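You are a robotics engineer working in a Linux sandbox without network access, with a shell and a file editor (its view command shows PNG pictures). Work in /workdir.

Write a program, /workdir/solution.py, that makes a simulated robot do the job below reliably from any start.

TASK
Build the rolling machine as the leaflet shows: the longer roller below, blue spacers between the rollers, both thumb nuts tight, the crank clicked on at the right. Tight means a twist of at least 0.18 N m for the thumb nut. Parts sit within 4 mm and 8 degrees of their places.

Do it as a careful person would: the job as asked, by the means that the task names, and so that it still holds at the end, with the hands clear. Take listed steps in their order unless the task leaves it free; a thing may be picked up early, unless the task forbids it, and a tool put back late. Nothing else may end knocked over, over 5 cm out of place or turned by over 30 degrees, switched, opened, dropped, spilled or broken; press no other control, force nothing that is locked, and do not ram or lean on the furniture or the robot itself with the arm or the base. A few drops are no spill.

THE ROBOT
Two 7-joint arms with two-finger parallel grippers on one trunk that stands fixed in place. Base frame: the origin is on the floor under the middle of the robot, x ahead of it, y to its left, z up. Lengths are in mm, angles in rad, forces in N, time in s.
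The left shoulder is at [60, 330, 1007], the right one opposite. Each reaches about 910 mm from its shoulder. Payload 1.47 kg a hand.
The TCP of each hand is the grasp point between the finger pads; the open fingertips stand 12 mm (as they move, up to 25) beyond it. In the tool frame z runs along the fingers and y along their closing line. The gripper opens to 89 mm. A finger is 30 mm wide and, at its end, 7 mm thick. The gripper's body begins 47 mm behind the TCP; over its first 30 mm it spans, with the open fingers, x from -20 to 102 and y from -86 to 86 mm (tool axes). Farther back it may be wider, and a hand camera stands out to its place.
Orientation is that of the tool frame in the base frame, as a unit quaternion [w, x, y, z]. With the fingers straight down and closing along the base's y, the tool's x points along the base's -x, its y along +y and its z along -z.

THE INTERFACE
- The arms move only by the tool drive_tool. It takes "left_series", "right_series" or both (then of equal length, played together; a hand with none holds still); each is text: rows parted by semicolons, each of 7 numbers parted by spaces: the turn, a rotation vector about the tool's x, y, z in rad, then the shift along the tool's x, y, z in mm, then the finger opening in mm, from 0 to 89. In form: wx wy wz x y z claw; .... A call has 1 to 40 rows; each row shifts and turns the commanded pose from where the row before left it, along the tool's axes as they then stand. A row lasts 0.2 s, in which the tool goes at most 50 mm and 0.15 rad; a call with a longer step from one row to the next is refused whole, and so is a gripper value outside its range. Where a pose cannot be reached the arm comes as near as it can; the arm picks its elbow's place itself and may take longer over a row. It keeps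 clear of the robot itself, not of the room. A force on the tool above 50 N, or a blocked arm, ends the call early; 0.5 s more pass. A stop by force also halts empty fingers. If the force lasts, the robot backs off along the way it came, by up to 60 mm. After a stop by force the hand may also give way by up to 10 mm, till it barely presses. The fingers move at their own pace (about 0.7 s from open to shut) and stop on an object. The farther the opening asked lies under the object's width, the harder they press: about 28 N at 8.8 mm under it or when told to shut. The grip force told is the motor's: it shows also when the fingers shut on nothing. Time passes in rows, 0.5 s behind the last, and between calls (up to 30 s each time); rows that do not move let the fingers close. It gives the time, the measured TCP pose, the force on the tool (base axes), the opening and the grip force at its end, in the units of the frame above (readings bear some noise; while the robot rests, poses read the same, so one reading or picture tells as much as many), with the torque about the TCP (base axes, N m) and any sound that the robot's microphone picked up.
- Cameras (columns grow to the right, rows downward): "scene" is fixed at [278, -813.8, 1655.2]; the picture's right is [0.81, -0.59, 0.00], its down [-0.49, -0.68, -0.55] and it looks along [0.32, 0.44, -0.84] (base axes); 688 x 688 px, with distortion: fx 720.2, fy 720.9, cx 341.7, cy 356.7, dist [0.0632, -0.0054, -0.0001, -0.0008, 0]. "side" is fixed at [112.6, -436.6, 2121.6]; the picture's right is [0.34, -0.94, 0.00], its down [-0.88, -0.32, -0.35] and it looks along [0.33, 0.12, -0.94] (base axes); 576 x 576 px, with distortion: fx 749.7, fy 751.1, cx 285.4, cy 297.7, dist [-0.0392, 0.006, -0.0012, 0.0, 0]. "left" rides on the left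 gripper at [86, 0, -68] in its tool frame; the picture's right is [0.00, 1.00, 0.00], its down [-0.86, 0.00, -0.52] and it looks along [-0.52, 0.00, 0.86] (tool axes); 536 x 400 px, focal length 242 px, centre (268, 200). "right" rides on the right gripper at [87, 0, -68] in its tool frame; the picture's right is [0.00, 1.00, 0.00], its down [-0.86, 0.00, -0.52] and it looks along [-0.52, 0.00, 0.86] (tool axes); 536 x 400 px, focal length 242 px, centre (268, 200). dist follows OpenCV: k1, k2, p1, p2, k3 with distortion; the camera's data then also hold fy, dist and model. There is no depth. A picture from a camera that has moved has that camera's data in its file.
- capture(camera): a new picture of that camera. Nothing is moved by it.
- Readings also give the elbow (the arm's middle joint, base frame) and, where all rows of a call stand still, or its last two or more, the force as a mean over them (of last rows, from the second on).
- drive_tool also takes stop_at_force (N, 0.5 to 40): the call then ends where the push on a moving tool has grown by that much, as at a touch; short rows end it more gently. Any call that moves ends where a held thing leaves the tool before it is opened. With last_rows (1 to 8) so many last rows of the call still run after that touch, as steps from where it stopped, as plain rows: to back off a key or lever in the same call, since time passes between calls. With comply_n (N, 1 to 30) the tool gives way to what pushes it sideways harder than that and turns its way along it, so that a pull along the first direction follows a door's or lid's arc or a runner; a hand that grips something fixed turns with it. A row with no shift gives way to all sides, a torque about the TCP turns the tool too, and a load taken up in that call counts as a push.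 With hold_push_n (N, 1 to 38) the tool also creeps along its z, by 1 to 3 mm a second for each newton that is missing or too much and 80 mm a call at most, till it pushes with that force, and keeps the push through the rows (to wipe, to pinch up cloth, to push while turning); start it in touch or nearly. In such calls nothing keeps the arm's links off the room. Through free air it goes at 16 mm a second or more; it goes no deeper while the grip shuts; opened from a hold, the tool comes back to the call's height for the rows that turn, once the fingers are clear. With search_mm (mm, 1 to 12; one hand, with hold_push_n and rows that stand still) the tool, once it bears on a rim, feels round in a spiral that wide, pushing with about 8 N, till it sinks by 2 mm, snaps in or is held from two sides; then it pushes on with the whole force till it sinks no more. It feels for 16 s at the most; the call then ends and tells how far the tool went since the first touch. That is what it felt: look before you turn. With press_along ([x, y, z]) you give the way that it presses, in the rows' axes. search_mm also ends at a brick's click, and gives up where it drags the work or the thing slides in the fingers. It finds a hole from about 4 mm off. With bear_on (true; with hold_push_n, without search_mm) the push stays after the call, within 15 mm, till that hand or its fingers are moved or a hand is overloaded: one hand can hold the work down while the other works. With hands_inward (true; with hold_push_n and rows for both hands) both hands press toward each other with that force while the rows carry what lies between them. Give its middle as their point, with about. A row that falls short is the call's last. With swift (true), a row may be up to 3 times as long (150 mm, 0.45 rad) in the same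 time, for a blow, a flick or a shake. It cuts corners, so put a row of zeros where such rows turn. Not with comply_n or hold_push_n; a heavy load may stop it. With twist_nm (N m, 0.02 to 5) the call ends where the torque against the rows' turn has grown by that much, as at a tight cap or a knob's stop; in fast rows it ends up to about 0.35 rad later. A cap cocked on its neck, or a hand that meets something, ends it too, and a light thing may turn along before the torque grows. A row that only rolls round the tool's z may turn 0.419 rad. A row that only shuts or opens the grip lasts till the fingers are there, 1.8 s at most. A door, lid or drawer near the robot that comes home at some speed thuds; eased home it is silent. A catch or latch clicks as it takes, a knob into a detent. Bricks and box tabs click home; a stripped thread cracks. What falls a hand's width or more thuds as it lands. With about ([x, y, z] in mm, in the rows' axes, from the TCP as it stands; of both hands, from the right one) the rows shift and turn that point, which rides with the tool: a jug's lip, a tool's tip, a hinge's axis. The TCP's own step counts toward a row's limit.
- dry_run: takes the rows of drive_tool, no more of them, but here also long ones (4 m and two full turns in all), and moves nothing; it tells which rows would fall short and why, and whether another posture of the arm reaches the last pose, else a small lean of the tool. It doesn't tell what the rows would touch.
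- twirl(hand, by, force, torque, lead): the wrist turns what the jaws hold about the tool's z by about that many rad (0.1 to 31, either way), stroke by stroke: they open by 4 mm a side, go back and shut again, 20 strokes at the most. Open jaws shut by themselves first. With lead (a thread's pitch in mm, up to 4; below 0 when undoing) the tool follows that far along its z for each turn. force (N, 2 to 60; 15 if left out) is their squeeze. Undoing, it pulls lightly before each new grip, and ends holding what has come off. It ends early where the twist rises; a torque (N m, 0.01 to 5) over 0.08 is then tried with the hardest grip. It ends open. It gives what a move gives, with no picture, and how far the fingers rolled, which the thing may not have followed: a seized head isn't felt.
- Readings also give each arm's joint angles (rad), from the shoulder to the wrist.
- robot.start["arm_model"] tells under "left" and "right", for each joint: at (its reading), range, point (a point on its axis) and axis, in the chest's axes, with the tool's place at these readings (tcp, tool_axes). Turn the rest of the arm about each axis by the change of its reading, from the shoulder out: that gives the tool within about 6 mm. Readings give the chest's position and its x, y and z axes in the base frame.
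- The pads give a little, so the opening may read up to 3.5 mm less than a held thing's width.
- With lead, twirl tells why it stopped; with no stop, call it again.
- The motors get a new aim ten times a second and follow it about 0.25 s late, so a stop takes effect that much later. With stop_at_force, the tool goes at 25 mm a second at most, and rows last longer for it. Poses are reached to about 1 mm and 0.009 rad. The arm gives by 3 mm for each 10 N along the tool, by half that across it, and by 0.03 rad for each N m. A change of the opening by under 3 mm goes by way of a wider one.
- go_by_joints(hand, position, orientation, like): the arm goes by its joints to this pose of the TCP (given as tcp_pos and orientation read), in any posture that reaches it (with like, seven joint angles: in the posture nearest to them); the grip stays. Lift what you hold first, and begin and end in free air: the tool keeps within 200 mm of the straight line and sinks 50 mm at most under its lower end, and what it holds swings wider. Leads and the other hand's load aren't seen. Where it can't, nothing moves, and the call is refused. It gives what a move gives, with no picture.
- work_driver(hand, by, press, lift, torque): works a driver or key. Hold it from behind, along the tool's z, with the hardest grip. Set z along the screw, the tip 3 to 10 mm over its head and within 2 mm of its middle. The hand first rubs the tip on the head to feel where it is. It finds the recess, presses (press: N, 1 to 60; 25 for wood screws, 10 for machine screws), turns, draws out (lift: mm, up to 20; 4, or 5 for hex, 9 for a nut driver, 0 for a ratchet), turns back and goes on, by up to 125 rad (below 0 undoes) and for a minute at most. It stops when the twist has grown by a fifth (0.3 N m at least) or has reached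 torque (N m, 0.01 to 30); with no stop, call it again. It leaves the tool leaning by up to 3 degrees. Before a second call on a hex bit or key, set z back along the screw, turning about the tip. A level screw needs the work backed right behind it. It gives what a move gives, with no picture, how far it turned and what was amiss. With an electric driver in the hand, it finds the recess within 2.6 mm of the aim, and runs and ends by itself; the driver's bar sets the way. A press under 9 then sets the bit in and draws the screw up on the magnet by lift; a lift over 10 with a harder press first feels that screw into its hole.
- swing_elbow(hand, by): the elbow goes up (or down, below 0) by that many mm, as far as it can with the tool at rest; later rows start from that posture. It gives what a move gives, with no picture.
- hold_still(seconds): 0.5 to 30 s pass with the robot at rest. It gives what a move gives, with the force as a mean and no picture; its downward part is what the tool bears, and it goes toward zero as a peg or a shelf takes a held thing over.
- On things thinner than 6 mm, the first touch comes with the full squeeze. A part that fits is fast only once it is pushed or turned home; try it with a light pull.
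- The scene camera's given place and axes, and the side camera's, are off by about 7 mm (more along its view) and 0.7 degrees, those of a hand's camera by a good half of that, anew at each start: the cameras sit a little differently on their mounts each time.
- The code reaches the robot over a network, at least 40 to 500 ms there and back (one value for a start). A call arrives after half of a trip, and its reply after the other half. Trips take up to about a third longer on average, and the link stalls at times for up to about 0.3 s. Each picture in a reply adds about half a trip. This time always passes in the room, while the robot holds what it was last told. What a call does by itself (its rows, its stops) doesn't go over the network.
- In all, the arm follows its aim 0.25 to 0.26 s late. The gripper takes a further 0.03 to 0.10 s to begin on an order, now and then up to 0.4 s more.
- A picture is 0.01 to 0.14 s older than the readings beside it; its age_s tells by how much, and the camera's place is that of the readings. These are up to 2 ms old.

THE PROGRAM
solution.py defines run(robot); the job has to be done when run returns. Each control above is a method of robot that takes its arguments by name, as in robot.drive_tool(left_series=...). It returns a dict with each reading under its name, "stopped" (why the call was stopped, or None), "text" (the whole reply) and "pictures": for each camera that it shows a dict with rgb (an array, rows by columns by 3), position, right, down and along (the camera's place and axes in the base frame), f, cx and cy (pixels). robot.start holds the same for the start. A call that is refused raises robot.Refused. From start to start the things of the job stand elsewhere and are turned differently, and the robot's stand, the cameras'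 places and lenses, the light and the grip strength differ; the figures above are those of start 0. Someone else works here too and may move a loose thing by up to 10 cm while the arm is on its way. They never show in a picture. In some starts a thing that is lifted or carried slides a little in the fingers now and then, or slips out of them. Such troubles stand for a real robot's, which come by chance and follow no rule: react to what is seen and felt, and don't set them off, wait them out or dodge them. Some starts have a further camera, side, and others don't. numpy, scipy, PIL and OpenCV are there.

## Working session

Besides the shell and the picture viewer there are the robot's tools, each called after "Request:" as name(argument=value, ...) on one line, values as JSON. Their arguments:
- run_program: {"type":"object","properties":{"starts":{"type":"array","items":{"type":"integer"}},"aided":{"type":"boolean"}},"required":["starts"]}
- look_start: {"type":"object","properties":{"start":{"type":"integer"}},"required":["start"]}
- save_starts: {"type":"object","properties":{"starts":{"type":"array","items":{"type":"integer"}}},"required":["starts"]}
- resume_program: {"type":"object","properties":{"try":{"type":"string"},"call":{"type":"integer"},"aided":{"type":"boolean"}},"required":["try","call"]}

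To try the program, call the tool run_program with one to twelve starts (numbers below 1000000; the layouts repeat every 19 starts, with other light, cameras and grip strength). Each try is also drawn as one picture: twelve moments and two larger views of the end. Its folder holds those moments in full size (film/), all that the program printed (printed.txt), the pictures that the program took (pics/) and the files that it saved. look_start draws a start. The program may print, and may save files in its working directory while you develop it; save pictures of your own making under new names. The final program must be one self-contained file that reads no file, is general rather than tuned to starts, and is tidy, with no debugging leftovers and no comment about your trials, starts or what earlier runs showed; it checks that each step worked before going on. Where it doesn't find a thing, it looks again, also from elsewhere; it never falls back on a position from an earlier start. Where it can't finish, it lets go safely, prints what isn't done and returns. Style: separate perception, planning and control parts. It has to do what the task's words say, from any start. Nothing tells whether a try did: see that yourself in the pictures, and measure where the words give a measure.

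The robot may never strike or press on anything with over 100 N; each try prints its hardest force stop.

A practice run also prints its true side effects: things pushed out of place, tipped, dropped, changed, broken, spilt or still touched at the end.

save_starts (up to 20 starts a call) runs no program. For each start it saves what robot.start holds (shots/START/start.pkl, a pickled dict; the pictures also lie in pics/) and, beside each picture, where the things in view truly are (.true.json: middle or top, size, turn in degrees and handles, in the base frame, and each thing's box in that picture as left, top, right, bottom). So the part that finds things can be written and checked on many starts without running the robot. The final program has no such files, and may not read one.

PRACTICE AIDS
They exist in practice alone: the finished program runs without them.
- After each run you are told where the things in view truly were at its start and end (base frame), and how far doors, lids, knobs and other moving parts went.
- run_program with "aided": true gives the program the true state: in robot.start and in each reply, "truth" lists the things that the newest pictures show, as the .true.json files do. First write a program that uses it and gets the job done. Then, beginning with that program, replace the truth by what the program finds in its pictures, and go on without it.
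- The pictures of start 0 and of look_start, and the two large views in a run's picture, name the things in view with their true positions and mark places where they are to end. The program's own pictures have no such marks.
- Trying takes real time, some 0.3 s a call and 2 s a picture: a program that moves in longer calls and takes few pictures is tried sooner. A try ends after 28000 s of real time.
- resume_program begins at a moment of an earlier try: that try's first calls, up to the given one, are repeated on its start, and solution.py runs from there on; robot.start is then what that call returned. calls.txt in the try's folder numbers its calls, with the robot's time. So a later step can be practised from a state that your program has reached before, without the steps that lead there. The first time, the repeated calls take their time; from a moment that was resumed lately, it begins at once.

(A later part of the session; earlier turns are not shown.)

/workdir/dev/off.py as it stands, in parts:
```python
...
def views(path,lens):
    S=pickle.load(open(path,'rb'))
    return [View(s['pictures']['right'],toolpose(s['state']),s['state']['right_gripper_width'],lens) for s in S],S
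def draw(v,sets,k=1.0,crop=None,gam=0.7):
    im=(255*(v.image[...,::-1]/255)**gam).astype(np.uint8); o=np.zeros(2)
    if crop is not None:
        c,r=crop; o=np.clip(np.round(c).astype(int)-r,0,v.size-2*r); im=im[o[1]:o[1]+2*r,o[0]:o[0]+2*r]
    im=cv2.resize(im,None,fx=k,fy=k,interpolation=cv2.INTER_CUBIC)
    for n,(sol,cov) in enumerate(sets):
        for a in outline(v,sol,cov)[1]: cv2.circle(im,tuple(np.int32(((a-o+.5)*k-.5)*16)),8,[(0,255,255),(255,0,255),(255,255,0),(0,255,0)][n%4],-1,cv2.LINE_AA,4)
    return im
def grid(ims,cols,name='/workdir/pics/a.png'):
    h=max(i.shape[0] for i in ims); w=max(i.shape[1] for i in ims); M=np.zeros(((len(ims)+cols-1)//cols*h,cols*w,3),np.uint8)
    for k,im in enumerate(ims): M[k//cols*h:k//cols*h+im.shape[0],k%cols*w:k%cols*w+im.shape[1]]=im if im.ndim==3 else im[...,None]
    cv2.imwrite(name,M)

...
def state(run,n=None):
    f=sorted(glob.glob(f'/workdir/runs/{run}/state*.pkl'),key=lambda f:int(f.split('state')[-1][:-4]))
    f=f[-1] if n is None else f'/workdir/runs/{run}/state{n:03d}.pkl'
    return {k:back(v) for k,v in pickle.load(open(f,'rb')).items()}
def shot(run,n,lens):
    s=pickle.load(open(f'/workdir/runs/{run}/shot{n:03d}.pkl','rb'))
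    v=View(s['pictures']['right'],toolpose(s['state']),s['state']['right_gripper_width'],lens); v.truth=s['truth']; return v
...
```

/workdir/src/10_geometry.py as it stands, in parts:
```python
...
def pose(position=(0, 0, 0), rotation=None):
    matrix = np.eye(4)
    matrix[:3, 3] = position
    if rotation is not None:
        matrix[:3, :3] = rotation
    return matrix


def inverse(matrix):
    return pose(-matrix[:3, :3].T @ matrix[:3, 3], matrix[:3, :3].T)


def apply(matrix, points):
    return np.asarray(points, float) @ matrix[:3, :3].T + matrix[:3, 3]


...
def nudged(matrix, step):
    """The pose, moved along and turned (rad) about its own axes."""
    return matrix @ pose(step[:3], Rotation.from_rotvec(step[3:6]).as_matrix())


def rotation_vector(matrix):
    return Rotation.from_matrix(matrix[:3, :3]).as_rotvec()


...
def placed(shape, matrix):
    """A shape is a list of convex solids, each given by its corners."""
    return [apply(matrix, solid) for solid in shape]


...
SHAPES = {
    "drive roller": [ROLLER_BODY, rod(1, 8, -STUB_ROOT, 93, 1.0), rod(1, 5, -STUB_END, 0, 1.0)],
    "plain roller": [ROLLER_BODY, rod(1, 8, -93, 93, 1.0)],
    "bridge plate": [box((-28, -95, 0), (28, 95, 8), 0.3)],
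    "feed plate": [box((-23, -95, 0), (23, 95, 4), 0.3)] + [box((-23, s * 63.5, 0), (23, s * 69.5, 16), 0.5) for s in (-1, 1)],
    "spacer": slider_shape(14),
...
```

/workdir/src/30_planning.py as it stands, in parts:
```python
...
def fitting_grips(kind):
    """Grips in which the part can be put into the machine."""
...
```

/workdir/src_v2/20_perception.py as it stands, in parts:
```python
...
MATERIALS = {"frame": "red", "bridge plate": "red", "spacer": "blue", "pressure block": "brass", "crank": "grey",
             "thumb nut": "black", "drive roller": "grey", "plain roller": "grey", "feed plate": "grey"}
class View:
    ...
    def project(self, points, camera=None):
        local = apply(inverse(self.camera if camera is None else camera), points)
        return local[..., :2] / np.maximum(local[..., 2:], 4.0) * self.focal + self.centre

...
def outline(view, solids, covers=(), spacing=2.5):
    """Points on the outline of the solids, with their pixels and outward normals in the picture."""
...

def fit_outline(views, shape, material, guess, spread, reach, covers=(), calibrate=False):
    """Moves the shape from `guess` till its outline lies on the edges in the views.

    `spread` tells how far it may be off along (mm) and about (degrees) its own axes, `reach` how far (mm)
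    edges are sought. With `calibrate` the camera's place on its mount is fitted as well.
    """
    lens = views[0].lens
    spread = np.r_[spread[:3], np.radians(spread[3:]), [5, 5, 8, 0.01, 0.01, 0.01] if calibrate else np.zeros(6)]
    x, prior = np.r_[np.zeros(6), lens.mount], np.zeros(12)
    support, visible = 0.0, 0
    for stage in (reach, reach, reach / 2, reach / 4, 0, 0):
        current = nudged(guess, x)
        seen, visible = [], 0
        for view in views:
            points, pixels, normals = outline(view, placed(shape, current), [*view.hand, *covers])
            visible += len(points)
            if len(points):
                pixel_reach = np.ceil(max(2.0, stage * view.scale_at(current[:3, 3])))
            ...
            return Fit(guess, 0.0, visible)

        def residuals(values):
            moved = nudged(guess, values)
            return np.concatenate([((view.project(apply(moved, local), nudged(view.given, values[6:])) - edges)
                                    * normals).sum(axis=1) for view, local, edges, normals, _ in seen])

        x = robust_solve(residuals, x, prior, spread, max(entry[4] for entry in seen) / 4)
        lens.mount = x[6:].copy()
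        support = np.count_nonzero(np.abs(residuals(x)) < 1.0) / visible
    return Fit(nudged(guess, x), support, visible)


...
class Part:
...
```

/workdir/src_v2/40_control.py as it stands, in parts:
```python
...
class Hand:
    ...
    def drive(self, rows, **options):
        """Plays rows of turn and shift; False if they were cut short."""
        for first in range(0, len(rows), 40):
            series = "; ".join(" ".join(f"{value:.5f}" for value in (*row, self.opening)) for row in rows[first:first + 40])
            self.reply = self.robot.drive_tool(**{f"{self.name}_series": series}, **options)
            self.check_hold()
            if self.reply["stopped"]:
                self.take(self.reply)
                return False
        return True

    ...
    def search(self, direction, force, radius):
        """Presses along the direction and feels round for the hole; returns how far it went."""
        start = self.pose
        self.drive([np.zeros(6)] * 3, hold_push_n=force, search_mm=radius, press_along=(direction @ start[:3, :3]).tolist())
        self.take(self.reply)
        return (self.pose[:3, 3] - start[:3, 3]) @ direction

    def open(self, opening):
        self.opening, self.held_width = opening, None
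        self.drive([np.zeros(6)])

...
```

```bash
cd /workdir/dev && cat > t25.py <<'EOF'
# in-hand fits offline: near vs far
from off import *
import re,os
def P(s):
    a,b=re.match(r'<\[(.*?)\] \[(.*?)\]>',s).groups(); return pose([float(x) for x in a.split()],Rotation.from_rotvec(np.radians([float(x) for x in b.split()])).as_matrix())
def cases(run):
    L=open(f'/workdir/runs/{run}/log.txt').read().split('\n'); marks=[(i,int(l.split()[1])) for i,l in enumerate(L) if l.startswith('MARK')]
    for (i0,m0),(i1,m1) in zip(marks,marks[1:]+[(len(L),None)]):
        kind=re.search(r'STEP \((.*) -?\d\)',L[i0+1])[1]
        if m1 is None:
            if kind!='crank': continue
            grip=fitting_grips('crank')[0]
        else: grip=state(run,m1)['grip']
        g=[i for i in range(i0,i1) if 'gripped' in L[i]]
        if not g: continue
        held=P(re.search(r'<.*>',L[g[-1]])[0])@inverse(grip.tool)
        for i in range(g[-1],i1):
            if 'in hand' in L[i]:
                yield kind,int(L[i-1].split()[-1]),held; break
if __name__=='__main__':
  rows={}
  for run in sys.argv[1:]:
    lens=state(run)['lens']
    for kind,sh,held in cases(run):
        view=shot(run,sh,lens); part=Part(kind,held)
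        shape = placed(SHAPES[part.kind], pose(rotation=part.pose[:3, :3]))
        guess = view.tool @ pose(part.pose[:3, 3])
        near, far = (fit_outline([view], shape, MATERIALS[part.kind], guess, spread, reach) for spread, reach in (((1.5, 1, 1, 1, 2, 1), 3), ((5, 1, 5, 1, 8, 1), 9)))
        pts,_,nr=outline(view,placed(shape,near.pose),view.hand)
        d=np.abs(((view.project(apply(far.pose@inverse(near.pose),pts))-view.project(pts))*nr).sum(1))
        rows.setdefault(kind,[]).append('%s n%d %.2f/%.2f px%.1f'%(run[9:],near.points,near.support,far.support,np.percentile(d,80)) + ('*' if far.support>near.support+0.1 else ''))
  for k,v in rows.items(): print(k,' | '.join(v))
EOF
python3 t25.py $(cd ../runs; ls -d 011_*)
```

```text
drive roller 10 n262 0.84/0.84 px0.1 | 11 n244 0.77/0.77 px0.0 | 12 n249 0.72/0.72 px0.0 | 13 n201 0.76/0.80 px0.1 | 14 n185 0.80/0.80 px0.1 | 15 n237 0.70/0.70 px0.2 | 16 n195 0.71/0.71 px0.1 | 17 n248 0.77/0.77 px0.0 | 18 n251 0.77/0.77 px0.0 | 7 n234 0.82/0.81 px0.0 | 8 n252 0.79/0.79 px0.0 | 9 n223 0.79/0.81 px0.0
spacer 10 n26 1.00/0.96 px0.4 | 11 n26 0.85/1.00 px0.6* | 11 n26 0.92/1.00 px0.5 | 12 n25 0.92/0.96 px0.3 | 12 n26 1.00/1.00 px0.3 | 13 n23 1.00/0.96 px0.2 | 13 n26 0.96/1.00 px0.2 | 14 n24 0.83/0.88 px0.4 | 14 n22 1.00/1.00 px0.5 | 15 n25 0.76/0.96 px0.6* | 15 n29 0.69/0.94 px1.2* | 17 n26 0.88/0.96 px0.3 | 17 n26 0.92/0.96 px0.4 | 18 n25 0.80/0.96 px0.9* | 18 n26 0.81/1.00 px0.6* | 7 n26 0.96/1.00 px0.4 | 8 n26 1.00/1.00 px0.1 | 8 n27 1.00/1.00 px0.2 | 9 n25 0.96/1.00 px0.3 | 9 n26 0.92/0.96 px0.3
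plain roller 11 n243 0.76/0.76 px0.1 | 12 n252 0.81/0.81 px0.0 | 13 n208 0.77/0.77 px0.1 | 14 n186 0.79/0.78 px0.1 | 15 n233 0.74/0.74 px0.2 | 17 n244 0.75/0.74 px0.0 | 18 n249 0.74/0.74 px0.0 | 8 n248 0.75/0.70 px0.3 | 9 n224 0.75/0.71 px0.3
pressure block 11 n29 0.90/0.89 px0.1 | 11 n27 0.93/0.82 px0.1 | 12 n25 0.88/0.88 px0.1 | 12 n27 1.00/1.00 px0.1 | 13 n25 0.96/0.92 px0.3 | 13 n25 1.00/0.96 px0.2 | 14 n22 1.00/1.00 px0.0 | 14 n22 0.82/0.95 px0.3* | 15 n27 0.89/0.89 px0.1 | 15 n28 0.89/0.90 px0.1 | 17 n26 0.92/0.93 px0.1 | 18 n25 0.92/0.96 px0.3 | 18 n26 1.00/0.92 px0.2 | 8 n30 1.00/1.00 px0.1 | 8 n28 0.96/0.96 px0.1 | 9 n25 0.88/0.92 px0.1 | 9 n24 0.96/0.88 px0.1
bridge plate 11 n366 0.98/0.98 px0.0 | 12 n275 0.97/0.97 px0.0 | 13 n298 0.98/0.98 px0.0 | 14 n272 0.97/0.97 px0.0 | 15 n271 0.99/0.99 px0.0 | 18 n275 0.96/0.96 px0.0 | 8 n282 0.96/0.96 px0.0 | 9 n332 0.98/0.98 px0.0
thumb nut 11 n49 0.88/0.86 px0.0 | 11 n46 0.83/0.82 px0.0 | 12 n45 0.91/0.91 px0.0 | 12 n46 0.87/0.85 px0.1 | 13 n44 0.89/0.86 px0.1 | 13 n43 0.88/0.84 px0.1 | 14 n41 0.93/0.93 px0.1 | 14 n42 0.76/0.78 px0.1 | 15 n45 0.89/0.91 px0.1 | 18 n46 0.87/0.85 px0.1 | 18 n45 0.82/0.80 px0.0 | 8 n47 0.89/0.91 px0.1 | 8 n49 0.92/0.88 px0.1 | 9 n43 0.88/0.88 px0.1 | 9 n41 0.88/0.90 px0.0
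feed plate 11 n259 0.86/0.80 px2.9 | 12 n254 0.96/0.77 px0.7 | 13 n251 0.94/0.94 px0.2 | 14 n264 0.82/0.85 px0.1 | 18 n263 0.95/0.92 px0.1 | 8 n262 0.83/0.85 px0.1 | 9 n259 0.99/0.98 px0.1
crank 11 n122 0.58/0.76 px1.5* | 12 n120 0.42/0.63 px2.5* | 13 n112 0.49/0.69 px2.6* | 14 n106 0.41/0.63 px2.3* | 18 n118 0.40/0.72 px1.7* | 8 n126 0.45/0.60 px1.8* | 9 n113 0.51/0.73 px1.8*
```

```bash
cd /workdir/dev && cat > t26.py <<'EOF'
from t25 import *
ims=[]
for run in sys.argv[1:]:
    lens=state(run)['lens']
    for kind,sh,held in cases(run):
        if kind!='crank': continue
        view=shot(run,sh,lens); part=Part(kind,held)
        shape = placed(SHAPES[part.kind], pose(rotation=part.pose[:3, :3]))
        guess = view.tool @ pose(part.pose[:3, 3])
        near, far = (fit_outline([view], shape, MATERIALS[part.kind], guess, spread, reach) for spread, reach in (((1.5, 1, 1, 1, 2, 1), 3), ((5, 1, 5, 1, 8, 1), 9)))
        f=lambda M:(M[:3,3].round(1),np.degrees(rotation_vector(M)).round(1))
        t=[t for t in view.truth if t['name']=='crank'][0]
        print(run,f(inverse(guess)@near.pose),f(inverse(guess)@far.pose),'truth centre in guess part axes',apply(inverse(view.tool@held),t['centre']),t['tilt'],t['yaw'])
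        ims.append(draw(view,[(placed(shape,near.pose),view.hand),(placed(shape,far.pose),view.hand)],2.2,(view.project(np.concatenate(placed(shape,guess)).mean(0)),110)))
grid(ims,3)
EOF
python3 t26.py 011_start11 011_start12 011_start13 011_start14 011_start18 011_start8
```

```text
011_start11 (array([ 2.4,  1. , -2.6]), array([-0.3,  4.5,  0.3])) (array([ 4.6,  1.1, -3.8]), array([-0.6,  9.3,  0.4])) truth centre in guess part axes [22.31 -1.54 21.81] 90 180.0
011_start12 (array([1.7, 0.8, 0.1]), array([0.7, 0.6, 0.1])) (array([6.6, 1.3, 0.7]), array([-0.5, 15.1,  0.4])) truth centre in guess part axes [22.26  0.3  21.98] 90 -167.0
011_start13 (array([0.5, 1.3, 0.9]), array([ 1.2, -0. ,  0.4])) (array([6.9, 1.7, 1. ]), array([-0.2, 16.7,  0.2])) truth centre in guess part axes [21.68 -1.04 21.9 ] 90 -170.0
011_start14 (array([1.3, 0.5, 0.4]), array([0.4, 0.1, 0.4])) (array([7.9, 1.4, 0.1]), array([-0.4, 16.9,  0.5])) truth centre in guess part axes [21.73 -0.06 21.72] 90 175.0
011_start18 (array([ 2. ,  1.2, -0.8]), array([-0.8,  2.4, -0.8])) (array([ 6.3,  0.8, -0.8]), array([ 0.1, 13.6, -0.6])) truth centre in guess part axes [22.1  -0.33 21.65] 90 -6.0
011_start8 (array([1.1, 1.6, 0.3]), array([ 0. ,  2.5, -1.6])) (array([5.7, 1.1, 0.3]), array([ 0.3, 14.6, -1.1])) truth centre in guess part axes [21.61  0.5  21.66] 90 14.0
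```

View /workdir/pics/a.png

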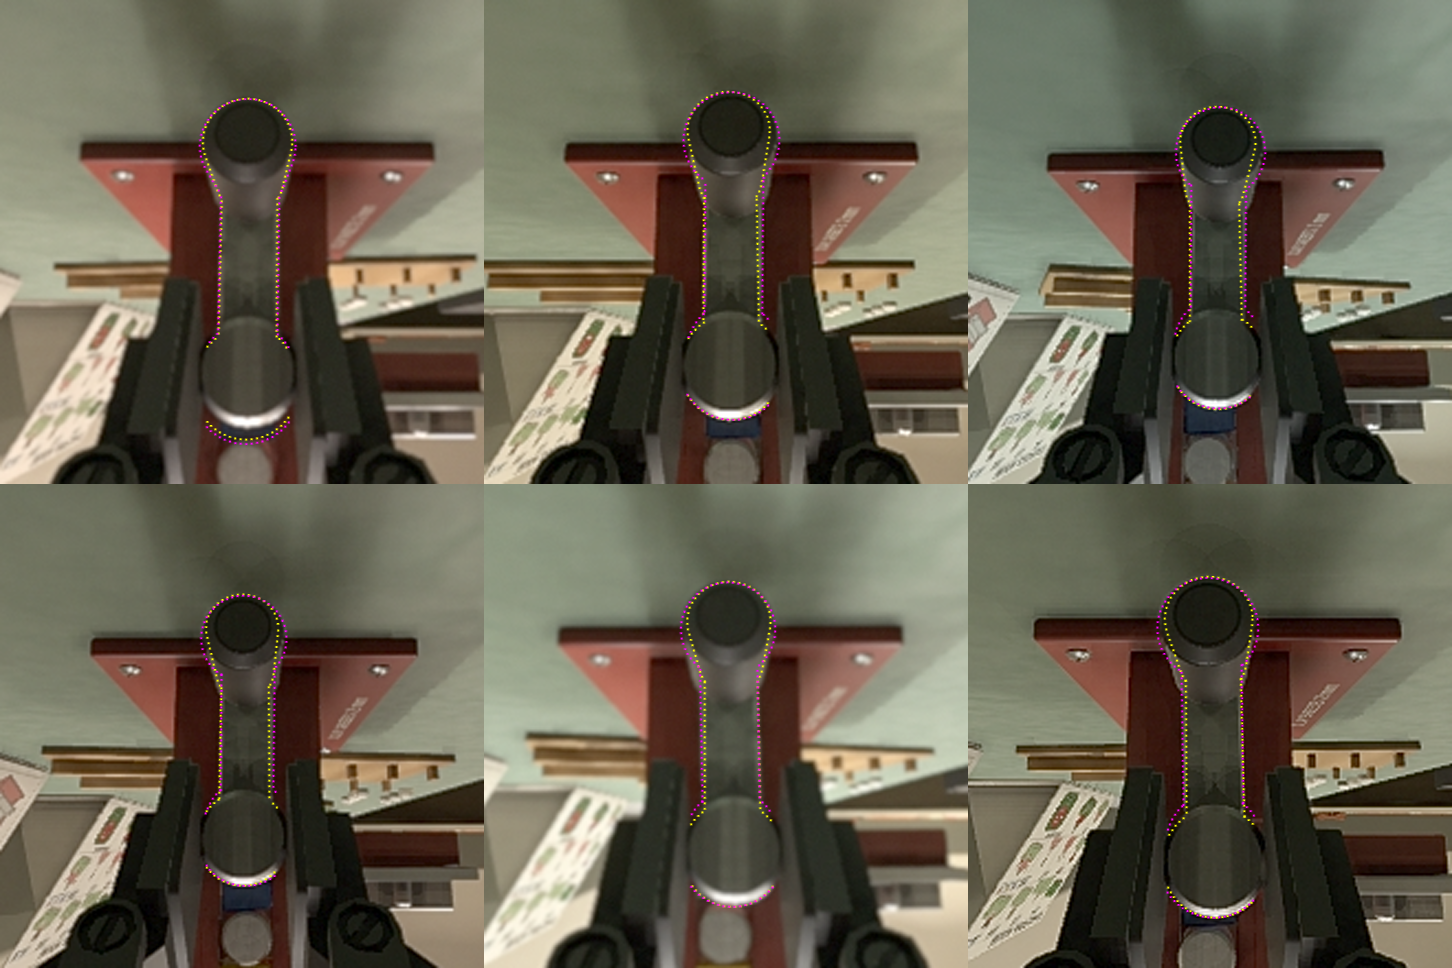

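```bash
cd /workdir/dev && cat > t27.py <<'EOF'
from t25 import *
run='011_start11'; lens=state(run)['lens']
for n in (3,8,9,10,11):
    v=shot(run,n,lens)
    for t in v.truth:
        if t['name']=='crank': print(n,t)
EOF
python3 t27.py; grep -n "seen crank" ../runs/011_*/log.txt | cut -c1-150
```

```text
3 {'name': 'crank', 'centre': [512.0, -523.0, 761.0], 'size': [64.0, 22.0, 42.0], 'yaw': -83.0, 'tilt': 0, 'foot_top_z': [740.0, 782.0]}
8 {'name': 'crank', 'centre': [512.0, -523.0, 761.0], 'size': [64.0, 22.0, 42.0], 'yaw': -83.0, 'tilt': 0, 'foot_top_z': [740.0, 782.0]}
9 {'name': 'crank', 'centre': [512.0, -523.0, 761.0], 'size': [64.0, 22.0, 42.0], 'yaw': -83.0, 'tilt': 0, 'foot_top_z': [740.0, 782.0]}
10 {'name': 'crank', 'centre': [512.0, -523.0, 761.0], 'size': [64.0, 22.0, 42.0], 'yaw': -83.0, 'tilt': 0, 'foot_top_z': [740.0, 782.0]}
11 {'name': 'crank', 'centre': [512.0, -523.0, 761.0], 'size': [64.0, 22.0, 42.0], 'yaw': -83.0, 'tilt': 0, 'foot_top_z': [740.0, 782.0]}
../runs/011_start11/log.txt:455:  seen crank 0.69 0.93 <[ 0.4 -0.1  0.3] [ 0.   0.  -0.1]>
../runs/011_start11/log.txt:459:  seen crank 0.61 0.92 <[ 0.1 -0.1  0.6] [0.  0.  0.8]>
../runs/011_start11/log.txt:482:  seen crank 0.71 0.94 <[-0.2 -2.6 -0.2] [0.  0.  1.2]>
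../runs/011_start11/log.txt:486:  seen crank 0.66 0.91 <[-0.1  0.5 -0.6] [ 0.   0.  -0.5]>
../runs/011_start12/log.txt:458:  seen crank 0.55 0.93 <[1.1 1.2 0.2] [ 0.   0.  -1.1]>
../runs/011_start12/log.txt:462:  seen crank 0.53 0.92 <[ 0.  -0.1  0.7] [0.  0.  0.6]>
../runs/011_start12/log.txt:489:  seen crank 0.67 0.93 <[-2.5 -0.7 -0.1] [0. 0. 3.]>
../runs/011_start12/log.txt:493:  seen crank 0.63 0.93 <[ 0.3  0.2 -0.4] [ 0.   0.  -0.1]>
../runs/011_start13/log.txt:456:  seen crank 0.48 0.94 <[ 0.9 -0.8  0.1] [ 0.   0.  -0.3]>
../runs/011_start13/log.txt:460:  seen crank 0.43 0.95 <[0.3 0.4 0.6] [ 0.   0.  -0.4]>
../runs/011_start13/log.txt:483:  seen crank 0.56 0.93 <[-1.8 -0.3 -0.2] [0.  0.  1.4]>
../runs/011_start13/log.txt:487:  seen crank 0.61 0.93 <[-0.7 -0.8 -0.4] [0.  0.  1.3]>
../runs/011_start14/log.txt:481:  seen crank 0.52 0.94 <[0.3 0.5 0.2] [ 0.   0.  -0.7]>
../runs/011_start14/log.txt:485:  seen crank 0.47 0.94 <[0.1 0.  0.5] [0.  0.  0.8]>
../runs/011_start14/log.txt:507:  seen crank 0.68 0.93 <[ 2.9 -3.6 -0.2] [0.  0.  8.4]>
../runs/011_start14/log.txt:511:  seen crank 0.62 0.94 <[ 0.1 -0.1 -0.4] [0.  0.  0.4]>
../runs/011_start18/log.txt:652:  seen crank 0.54 0.89 <[ 0.  -0.  -0.1] [ 0.   0.  -1.1]>
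../runs/011_start18/log.txt:656:  seen crank 0.51 0.89 <[-0.1 -0.4  0.3] [0.  0.  0.3]>
../runs/011_start18/log.txt:682:  seen crank 0.70 0.93 <[-1.  -2.8 -0.2] [0.  0.  1.2]>
../runs/011_start18/log.txt:686:  seen crank 0.70 0.93 <[-0.  -0.4 -0.6] [0.  0.  0.5]>
../runs/011_start8/log.txt:455:  seen crank 0.55 0.96 <[ 0.9  0.9 -0.2] [ 0.   0.  -2.1]>
../runs/011_start8/log.txt:459:  seen crank 0.58 0.96 <[-0.3  0.4 -0.5] [ 0.   0.  -0.4]>
../runs/011_start9/log.txt:451:  seen crank 0.48 0.93 <[ 1.2 -0.8  0. ] [ 0.   0.  -0.5]>
../runs/011_start9/log.txt:455:  seen crank 0.42 0.91 <[-0.3  0.4  0.4] [ 0.  0. -0.]>
../runs/011_start9/log.txt:482:  seen crank 0.69 0.94 <[-2.5 -0.4 -0.2] [0.  0.  1.3]>
../runs/011_start9/log.txt:486:  seen crank 0.61 0.93 <[ 0.4 -0.1 -0.6] [0.  0.  0.5]>
```

```bash
cd /workdir && cat dev/t23.py | head -40; python3 - <<'EOF'
p='src/20_perception.py'; s=open(p).read()
s=s.replace('''def fit_outline(views, shape, material, guess, spread, reach, covers=(), calibrate=False):
    """Moves the shape from `guess` till its outline lies on the edges in the views.

    `spread` tells how far it may be off along (mm) and about (degrees) its own axes, `reach` how far (mm)
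    edges are sought. With `calibrate` the camera's place on its mount is fitted as well.
    """
    lens = views[0].lens
    spread = np.r_[spread[:3], np.radians(spread[3:]), [5, 5, 8, 0.01, 0.01, 0.01] if calibrate else np.zeros(6)]
    x, prior = np.r_[np.zeros(6), lens.mount], np.zeros(12)
''','''def fit_outline(views, shape, material, guess, spread, reach, covers=(), calibrate=False, bleed=0.0):
    """Moves the shape from `guess` till its outline lies on the edges in the views.

    `spread` tells how far it may be off along (mm) and about (degrees) its own axes, `reach` how far (mm)
    edges are sought, `bleed` by how much (px) blur may make it look larger or smaller all round.
    With `calibrate` the camera's place on its mount is fitted as well.
    """
    lens = views[0].lens
    spread = np.r_[spread[:3], np.radians(spread[3:]), [5, 5, 8, 0.01, 0.01, 0.01] if calibrate else np.zeros(6), bleed]
    x, prior = np.r_[np.zeros(6), lens.mount, 0], np.zeros(13)
''')
s=s.replace('''            return np.concatenate([((view.project(apply(moved, local), nudged(view.given, values[6:])) - edges)
                                    * normals).sum(axis=1) for view, local, edges, normals, _ in seen])
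''','''            return np.concatenate([((view.project(apply(moved, local), nudged(view.given, values[6:])) - edges)
                                    * normals).sum(axis=1) for view, local, edges, normals, _ in seen]) + values[12]
''')
s=s.replace("lens.mount = x[6:].copy()","lens.mount = x[6:12].copy()")
open(p,'w').write(s)
EOF
cd dev; cat > t28.py <<'EOF'
from t25 import *
rows={}
f=lambda M:'(%.1f %.1f %.1f r%.1f %.1f %.1f)'%(*M[:3,3],*np.degrees(rotation_vector(M)))
for run in sys.argv[1:]:
    lens=state(run)['lens']
    for kind,sh,held in cases(run):
        view=shot(run,sh,lens); part=Part(kind,held)
        shape = placed(SHAPES[part.kind], pose(rotation=part.pose[:3, :3]))
        guess = view.tool @ pose(part.pose[:3, 3])
        r=[]
        for bleed in (0,1.0):
            near, far = (fit_outline([view], shape, MATERIALS[part.kind], guess, spread, reach,bleed=bleed) for spread, reach in (((1.5, 1, 1, 1, 2, 1), 3), ((5, 1, 5, 1, 8, 1), 9)))
            for F in (near,far):
                M=inverse(guess)@F.pose; r+=[F.support,*M[:3,3],*np.degrees(rotation_vector(M))]
        rows.setdefault(kind,[]).append(r)
np.set_printoptions(precision=1)
for k,v in rows.items():
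    v=np.array(v).reshape(-1,4,7); print(k)
    for j,n in enumerate(('near','far','near+b','far+b')): print('   %-7s sup %.2f min %.2f'%(n,v[:,j,0].mean(),v[:,j,0].min()),'mean',v[:,j,1:].mean(0),'sd',v[:,j,1:].std(0),'max',np.abs(v[:,j,1:]).max(0), 'gain %.2f'%(v[:,j,0]-v[:,j-1,0]).max() if j%2 else '')
EOF
python3 t28.py $(cd ../runs; ls -d 011_*)
```

```text
# alignment error (true) that would result from: believed-at-grip / near fit, with the frame fit of the same picture
from off import *
import re
def pos(l): return np.array([float(x) for x in re.search(r' t [\d.]+ \((.*?)\)',l)[1].split()])
def vec(s): return np.array([float(x) for x in s.split()])
A=[]
for run in sys.argv[1:]:
    st=state(run); lens=st['lens']; F=st['scene'].frame; T=np.round(F[:3,3]/10)*10; out=[]
    L=open(f'/workdir/runs/{run}/log.txt').read().split('\n')
    for i,l in enumerate(L):
        if 'SHOT' in l: sh=int(l.split()[-1])
        if l.startswith('STEP'): k=l
        if 'gripped' in l: b=vec(re.search(r'<\[(.*?)\]',l)[1]); first=True
        if 'in hand' in l and first and any(w in k for w in('spacer','block')) and 'frame' in L[i+1]:
            first=False; v=shot(run,sh,lens)
            t=min(v.truth,key=lambda t:np.linalg.norm(np.array(t['centre'])-apply(v.tool,(0,0,25))))
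            p=apply(inverse(v.tool),t['centre'])
            if np.linalg.norm(p-(0,0,25))>8 or t['tilt']>5: continue
            n=vec(re.search(r'<\[(.*?)\]',l)[1]); f=vec(re.search(r'<\[(.*?)\]',L[i+1])[1])
            fe=v.tool[:3,:3].T@(F[:3,3]+f-T)
            out.append((p[0],p[1],b[0],n[0],n[1]+b[1],fe[0],fe[1]))
    o=np.array(out); A.append(o)
    if len(o): print(run[4:],'true x',o[:,0].round(1),'grip',o[:,2].round(1),'near',(o[:,2]+o[:,3]).round(1),'| y near',o[:,4].round(1),'| frame err x',o[:,5].round(1),'y',o[:,6].round(1))
o=np.concatenate([a for a in A if len(a)])
for name,e in (('grip x',o[:,0]-o[:,2]+o[:,5]),('near x',o[:,0]-o[:,2]-o[:,3]+o[:,5]),('half x',o[:,0]-o[:,2]-o[:,3]/2+o[:,5]),('zero y',o[:,6]),('near y',o[:,6]-o[:,4])): print(name,e.mean().round(2),e.std().round(2),np.abs(e).max().round(2))
drive roller
   near    sup 0.77 min 0.70 mean [ 0.6 -0.2 -0.5  0.   0.6 -0. ] sd [0.4 0.7 0.6 0.1 1.3 0.2] max [1.2 1.2 1.5 0.2 4.8 0.4] 
   far     sup 0.77 min 0.70 mean [ 0.6 -0.2 -0.6  0.   0.6 -0. ] sd [0.4 0.7 0.7 0.1 1.4 0.2] max [1.4 1.2 1.8 0.2 5.  0.3] gain 0.03
   near+b  sup 0.77 min 0.71 mean [ 0.6 -0.2 -0.1  0.   0.6 -0. ] sd [0.4 0.7 0.5 0.1 1.3 0.2] max [1.3 1.3 0.9 0.1 4.8 0.3] 
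   far+b   sup 0.78 min 0.70 mean [ 0.6 -0.2 -1.   0.   0.5 -0. ] sd [0.4 0.7 1.6 0.1 1.4 0.2] max [1.4 1.3 4.3 0.1 5.  0.3] gain 0.03
spacer
   near    sup 0.91 min 0.69 mean [-0.3  0.2  0.4  0.   0.4  0. ] sd [0.6 0.8 0.3 0.1 0.2 0.2] max [1.8 1.5 1.2 0.4 0.7 0.4] 
   far     sup 0.98 min 0.88 mean [-1.7  0.2  1.7 -0.  -0.6  0.1] sd [0.9 0.8 0.7 0.1 1.  0.2] max [4.  1.5 3.7 0.3 1.9 0.4] gain 0.25
   near+b  sup 0.93 min 0.69 mean [-0.2  0.2  0.1 -0.   0.1  0. ] sd [0.6 0.7 0.3 0.1 0.2 0.2] max [1.6 1.4 0.8 0.4 0.5 0.4] 
   far+b   sup 0.96 min 0.78 mean [-1.5  0.2  1.4 -0.  -0.6  0.1] sd [0.6 0.8 0.6 0.1 1.1 0.1] max [2.7 1.4 2.9 0.3 2.7 0.4] gain 0.20
plain roller
   near    sup 0.76 min 0.74 mean [ 0.8 -0.2 -1.1  0.   0.4  0.1] sd [0.5 0.9 0.4 0.1 0.2 0.1] max [1.7 1.3 1.9 0.2 0.7 0.3] 
   far     sup 0.75 min 0.70 mean [ 1.  -0.2 -1.4  0.   0.1  0.1] sd [0.5 0.9 0.5 0.1 0.5 0.1] max [1.9 1.3 2.  0.1 1.  0.3] gain 0.01
   near+b  sup 0.75 min 0.73 mean [ 0.9 -0.2 -0.4  0.   0.2  0.1] sd [0.5 0.9 0.4 0.1 0.2 0.1] max [1.7 1.3 0.8 0.2 0.5 0.3] 
   far+b   sup 0.76 min 0.72 mean [ 0.9 -0.2 -1.6  0.   0.1  0.1] sd [0.6 0.9 1.4 0.1 0.3 0.1] max [1.9 1.2 4.1 0.1 0.4 0.3] gain 0.06
pressure block
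   near    sup 0.94 min 0.82 mean [-0.5  0.  -0.   0.   0.2 -0. ] sd [0.7 0.7 0.2 0.2 0.1 0.2] max [1.8 1.5 0.4 0.3 0.4 0.4] 
   far     sup 0.93 min 0.82 mean [-0.7  0.   0.2  0.   0.3 -0. ] sd [1.  0.7 0.4 0.1 0.6 0.1] max [2.6 1.5 0.8 0.3 1.2 0.3] gain 0.14
   near+b  sup 0.94 min 0.86 mean [-0.5  0.  -0.   0.   0.2 -0. ] sd [0.6 0.7 0.2 0.2 0.1 0.2] max [1.8 1.5 0.5 0.3 0.4 0.4] 
   far+b   sup 0.95 min 0.88 mean [-1.1 -0.   0.7 -0.   0.2 -0. ] sd [1.1 0.7 0.5 0.2 0.8 0.2] max [2.8 1.5 1.9 0.3 1.7 0.3] gain 0.08
bridge plate
   near    sup 0.97 min 0.96 mean [ 0.  -0.4 -0.1  0.  -0.1  0. ] sd [0.6 0.5 0.2 0.1 0.1 0.1] max [1.3 0.9 0.4 0.3 0.3 0.2] 
   far     sup 0.97 min 0.96 mean [ 0.  -0.4 -0.1  0.  -0.1  0. ] sd [0.7 0.5 0.2 0.1 0.1 0.1] max [1.3 0.9 0.4 0.3 0.3 0.2] gain 0.01
   near+b  sup 0.97 min 0.96 mean [ 0.1 -0.4 -0.3  0.  -0.1  0. ] sd [0.6 0.5 0.3 0.1 0.1 0.1] max [1.3 0.9 0.6 0.3 0.3 0.2] 
   far+b   sup 0.94 min 0.72 mean [-0.1 -0.4 -0.2  0.  -0.1  0. ] sd [0.8 0.5 0.3 0.1 0.1 0.1] max [1.3 0.9 0.6 0.3 0.3 0.2] gain 0.00
thumb nut
   near    sup 0.87 min 0.76 mean [ 0.4  0.   0.1  0.  -0.1 -0. ] sd [0.5 0.8 0.2 0.1 0.4 0. ] max [1.4 1.4 0.4 0.3 1.1 0. ] 
   far     sup 0.87 min 0.78 mean [ 0.6  0.  -0.1  0.   0.3  0. ] sd [1.  0.8 0.6 0.2 0.8 0. ] max [1.9 1.3 1.1 0.4 1.6 0. ] gain 0.03
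   near+b  sup 0.87 min 0.80 mean [0.3 0.  0.1 0.  0.1 0. ] sd [0.4 0.8 0.2 0.1 0.2 0. ] max [1.2 1.4 0.5 0.3 0.6 0. ] 
   far+b   sup 0.88 min 0.78 mean [ 0.5  0.  -0.   0.   0.4  0. ] sd [0.6 0.8 0.2 0.1 0.8 0. ] max [1.5 1.4 0.4 0.3 1.7 0. ] gain 0.04
feed plate
   near    sup 0.91 min 0.82 mean [ 0.5 -0.2  0.3 -0.1  0.5 -0.2] sd [0.8 1.2 0.4 0.7 1.5 0.5] max [1.8 1.9 1.1 1.1 4.1 1. ] 
   far     sup 0.87 min 0.77 mean [ 1.3 -0.6 -0.8 -0.3  2.  -0.6] sd [0.8 1.2 1.5 0.8 2.8 0.7] max [2.3 2.1 3.1 1.5 6.4 1.7] gain 0.03
   near+b  sup 0.91 min 0.84 mean [ 0.6 -0.   0.3  0.  -0.2 -0.1] sd [0.6 1.2 0.3 0.6 0.5 0.4] max [1.7 1.9 0.8 1.1 0.7 0.7] 
   far+b   sup 0.87 min 0.77 mean [ 1.2 -0.4 -0.6 -0.4  0.9 -0.7] sd [0.8 1.1 1.3 0.9 1.6 0.8] max [2.2 1.9 2.6 1.5 3.3 1.9] gain 0.02
crank
   near    sup 0.47 min 0.40 mean [ 1.4  1.  -0.2  0.2  1.6  0. ] sd [0.7 0.4 1.1 0.6 1.5 0.9] max [2.4 1.6 2.6 1.2 4.5 1.6] 
   far     sup 0.68 min 0.60 mean [ 6.3  1.1 -0.3 -0.3 14.4  0.2] sd [1.  0.4 1.5 0.4 2.3 0.8] max [ 7.9  1.7  3.8  0.8 16.9  1.6] gain 0.32
   near+b  sup 0.71 min 0.65 mean [-0.4  0.9  0.9 -0.4 -0.2  0.1] sd [0.3 0.3 0.4 0.3 0.6 0.7] max [1.  1.4 1.4 0.7 1.  1.2] 
   far+b   sup 0.77 min 0.72 mean [-0.1  1.   2.4 -0.2  3.   0.1] sd [0.7 0.4 2.3 0.4 2.  0.8] max [1.5 1.7 4.7 0.8 6.8 1.4] gain 0.12
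```

```bash
cd /workdir && for r in 8 12; do n=$(grep -n "STEP (crank" runs/011_start$r/log.txt | cut -d: -f1); tail -n +$n runs/011_start$r/log.txt | grep -A16 "  above" | sed -E "s/drive_tool //; s/ M \([^)]*\)//; s/ q \[[^]]*\]//; s/\(right hand\): the force on the tool changed by as much as was asked;[^{]*/TOUCH/" | cut -c1-260; done; grep -h "left the tool" runs/011_start16/log.txt | cut -c1-420; grep -h -A3 "twirl" runs/011_start8/log.txt | grep twirl | head -3 | cut -c1-520
```

```text
  above <[0.3 0.2 0.1] [ 0.1 -0.  -0.1]>
      #317 19 {'stop_at_force': 8} t 843.50 (561.00 -394.70 816.00) F (-0.30 -1.80 0.40) w 21.60 28.10 stopped in row 10 TOUCH{'stopped in row 10 (right hand)': "the force on the tool changed by as much as was asked; the commanded pose now lies on the row's li
  pushed 0.58 of 18.00
      #318 3 {'hold_push_n': 10, 'search_mm': 3, 'press_along': [-0.5138040533339797, 0.00990468344576174, 0.8578503902332926]} t 850.60 (560.40 -378.50 814.80) F (-1.00 -0.80 -0.90) w 21.60 28.30 stopped in row 3 (right hand): it sank and bears again, or is h
  searched 16.78 of 18.00
      #319 16 {'stop_at_force': 32} t 854.50 (560.10 -377.60 815.40) F (-3.40 -16.70 1.80) w 21.60 27.90  {'heard': 'snap'}
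  pushed 17.68 of 18.00
      #320 SHOT 65
    SHOW 50
      #321 2 {'stop_at_force': 30} t 856.00 (560.30 -377.20 815.70) F (-2.90 -12.30 0.90) w 21.60 28.20  
      #322 1  t 858.20 (560.80 -377.70 816.20) F (0.10 -0.40 0.60) w 27.70 0.10  
      #323 1  t 859.40 (560.30 -378.10 815.90) F (-2.80 -0.80 1.10) w 21.30 28.00  
      #324 11 {'stop_at_force': 4} t 860.50 (560.30 -378.10 815.90) F (-1.80 -0.20 1.80) w 21.30 27.80 stopped in row 2 TOUCH{'stopped in row 2 (right hand)': "the force on the tool changed by as much as was asked; the commanded pose now lies on the row's line
  pulled 0.90
      #325 1  t 861.60 (560.60 -378.30 814.80) F (0.60 -0.50 -0.50) w 27.50 0.10  
      #326 2 {'stop_at_force': 15} t 863.00 (559.70 -395.80 814.80) F (-1.10 0.70 0.00) w 27.50 0.00  
      #327 1 {'stop_at_force': 15} t 864.00 (560.40 -402.60 814.70) F (0.50 0.30 -0.30) w 27.50 0.20  
  above <[0.2 0.3 0.2] [-0.   0.1  0.2]>
      #347 18 {'stop_at_force': 8} t 882.90 (559.60 -443.90 815.50) F (0.20 -1.00 0.10) w 21.60 25.90 stopped in row 8 TOUCH{'stopped in row 8 (right hand)': "the force on the tool changed by as much as was asked; the commanded pose now lies on the row's line,
  pushed 1.04 of 18.00
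      #348 3 {'hold_push_n': 10, 'search_mm': 3, 'press_along': [-0.5063201884012588, 0.008066833983388377, 0.862307829610052]} t 888.00 (559.00 -428.40 815.00) F (0.10 -0.20 -1.20) w 21.60 25.40 stopped in row 3 (right hand): it sank and bears again, or is he
  searched 16.54 of 18.00
      #349 16 {'stop_at_force': 32} t 891.90 (558.80 -426.20 816.30) F (2.90 -19.00 -1.50) w 21.60 26.40  {'heard': 'snap'}
  pushed 18.74 of 18.00
      #350 SHOT 68
    SHOW 52
      #351 2 {'stop_at_force': 30} t 893.50 (558.80 -426.10 816.30) F (0.30 -15.50 0.00) w 21.60 25.60  
      #352 1  t 895.00 (558.90 -426.10 816.20) F (-0.60 -0.50 0.70) w 27.70 0.10  
      #353 1  t 896.10 (558.90 -426.20 816.30) F (-0.20 -0.60 1.40) w 21.80 25.40  
      #354 10 {'stop_at_force': 4} t 897.30 (559.10 -426.30 816.10) F (-0.50 -0.60 2.40) w 21.80 26.00 stopped in row 2 TOUCH{'stopped in row 2 (right hand)': "the force on the tool changed by as much as was asked; the commanded pose now lies on the row's line
  pulled 0.20
      #355 1  t 898.40 (558.10 -426.00 815.10) F (-0.40 -0.40 0.30) w 27.70 0.10  
      #356 2 {'stop_at_force': 15} t 899.90 (558.50 -443.70 815.10) F (0.30 0.70 -0.30) w 27.70 0.00  
      #357 1 {'stop_at_force': 15} t 900.90 (559.90 -452.80 815.30) F (0.00 -0.70 -1.70) w 27.70 0.00  
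      #69 drive_tool 16  t 131.10 (510.50 -166.90 934.30) F (0.40 -0.20 -0.60) M (0.03 0.02 -0.03) w 0.00 16.10 q [-0.4  0.1  0.7  2.1 -0.1  1.   0.4] stopped in row 16 (right hand): the held thing left the tool; the commanded pose is now the measured one {'heard': 'thud', 'stopped in row 16 (right hand)': 'the held thing left the tool; the commanded pose is now the measured one'}
      #202 drive_tool 14  t 357.50 (396.90 -326.90 884.20) F (0.80 0.40 1.50) M (-0.14 0.06 0.00) w 0.00 17.80 q [-0.9 -0.5  0.9  2.6  0.5  0.9 -0. ] stopped in row 8 (right hand): the held thing left the tool; the commanded pose is now the measured one {'stopped in row 8 (right hand)': 'the held thing left the tool; the commanded pose is now the measured one'}
      #230 twirl 1 {'by': 31, 'lead': 1.5, 'torque': 0.27} t 458.40 (579.30 -167.00 905.50) F (0.00 0.10 0.00) M (0.00 0.02 -0.03) w 41.50 0.00 q [ 0.3  0.3 -0.   1.8  0.   1.   2.6]  {'fingers rolled': 18.5, 'strokes': 7}
      #232 twirl 1 {'by': 31, 'lead': 1.5, 'torque': 0.27} t 518.20 (578.60 -167.30 903.10) F (-0.10 0.00 0.10) M (-0.01 0.02 0.00) w 41.50 0.00 q [ 0.4  0.3 -0.2  1.9  0.1  1.   2.7]  {'fingers rolled': 15.882, 'strokes': 6}
      #234 twirl 1 {'by': 31, 'lead': 1.5, 'torque': 0.27} t 551.60 (578.80 -167.40 903.00) F (-0.30 0.20 0.70) M (-0.03 -0.01 0.01) w 41.50 0.00 q [ 0.1  0.3  0.3  1.9 -0.1  1.  -0.7] the twist at the wrist rose to the torque asked for {'fingers rolled': 3.63, 'strokes': 4}
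```

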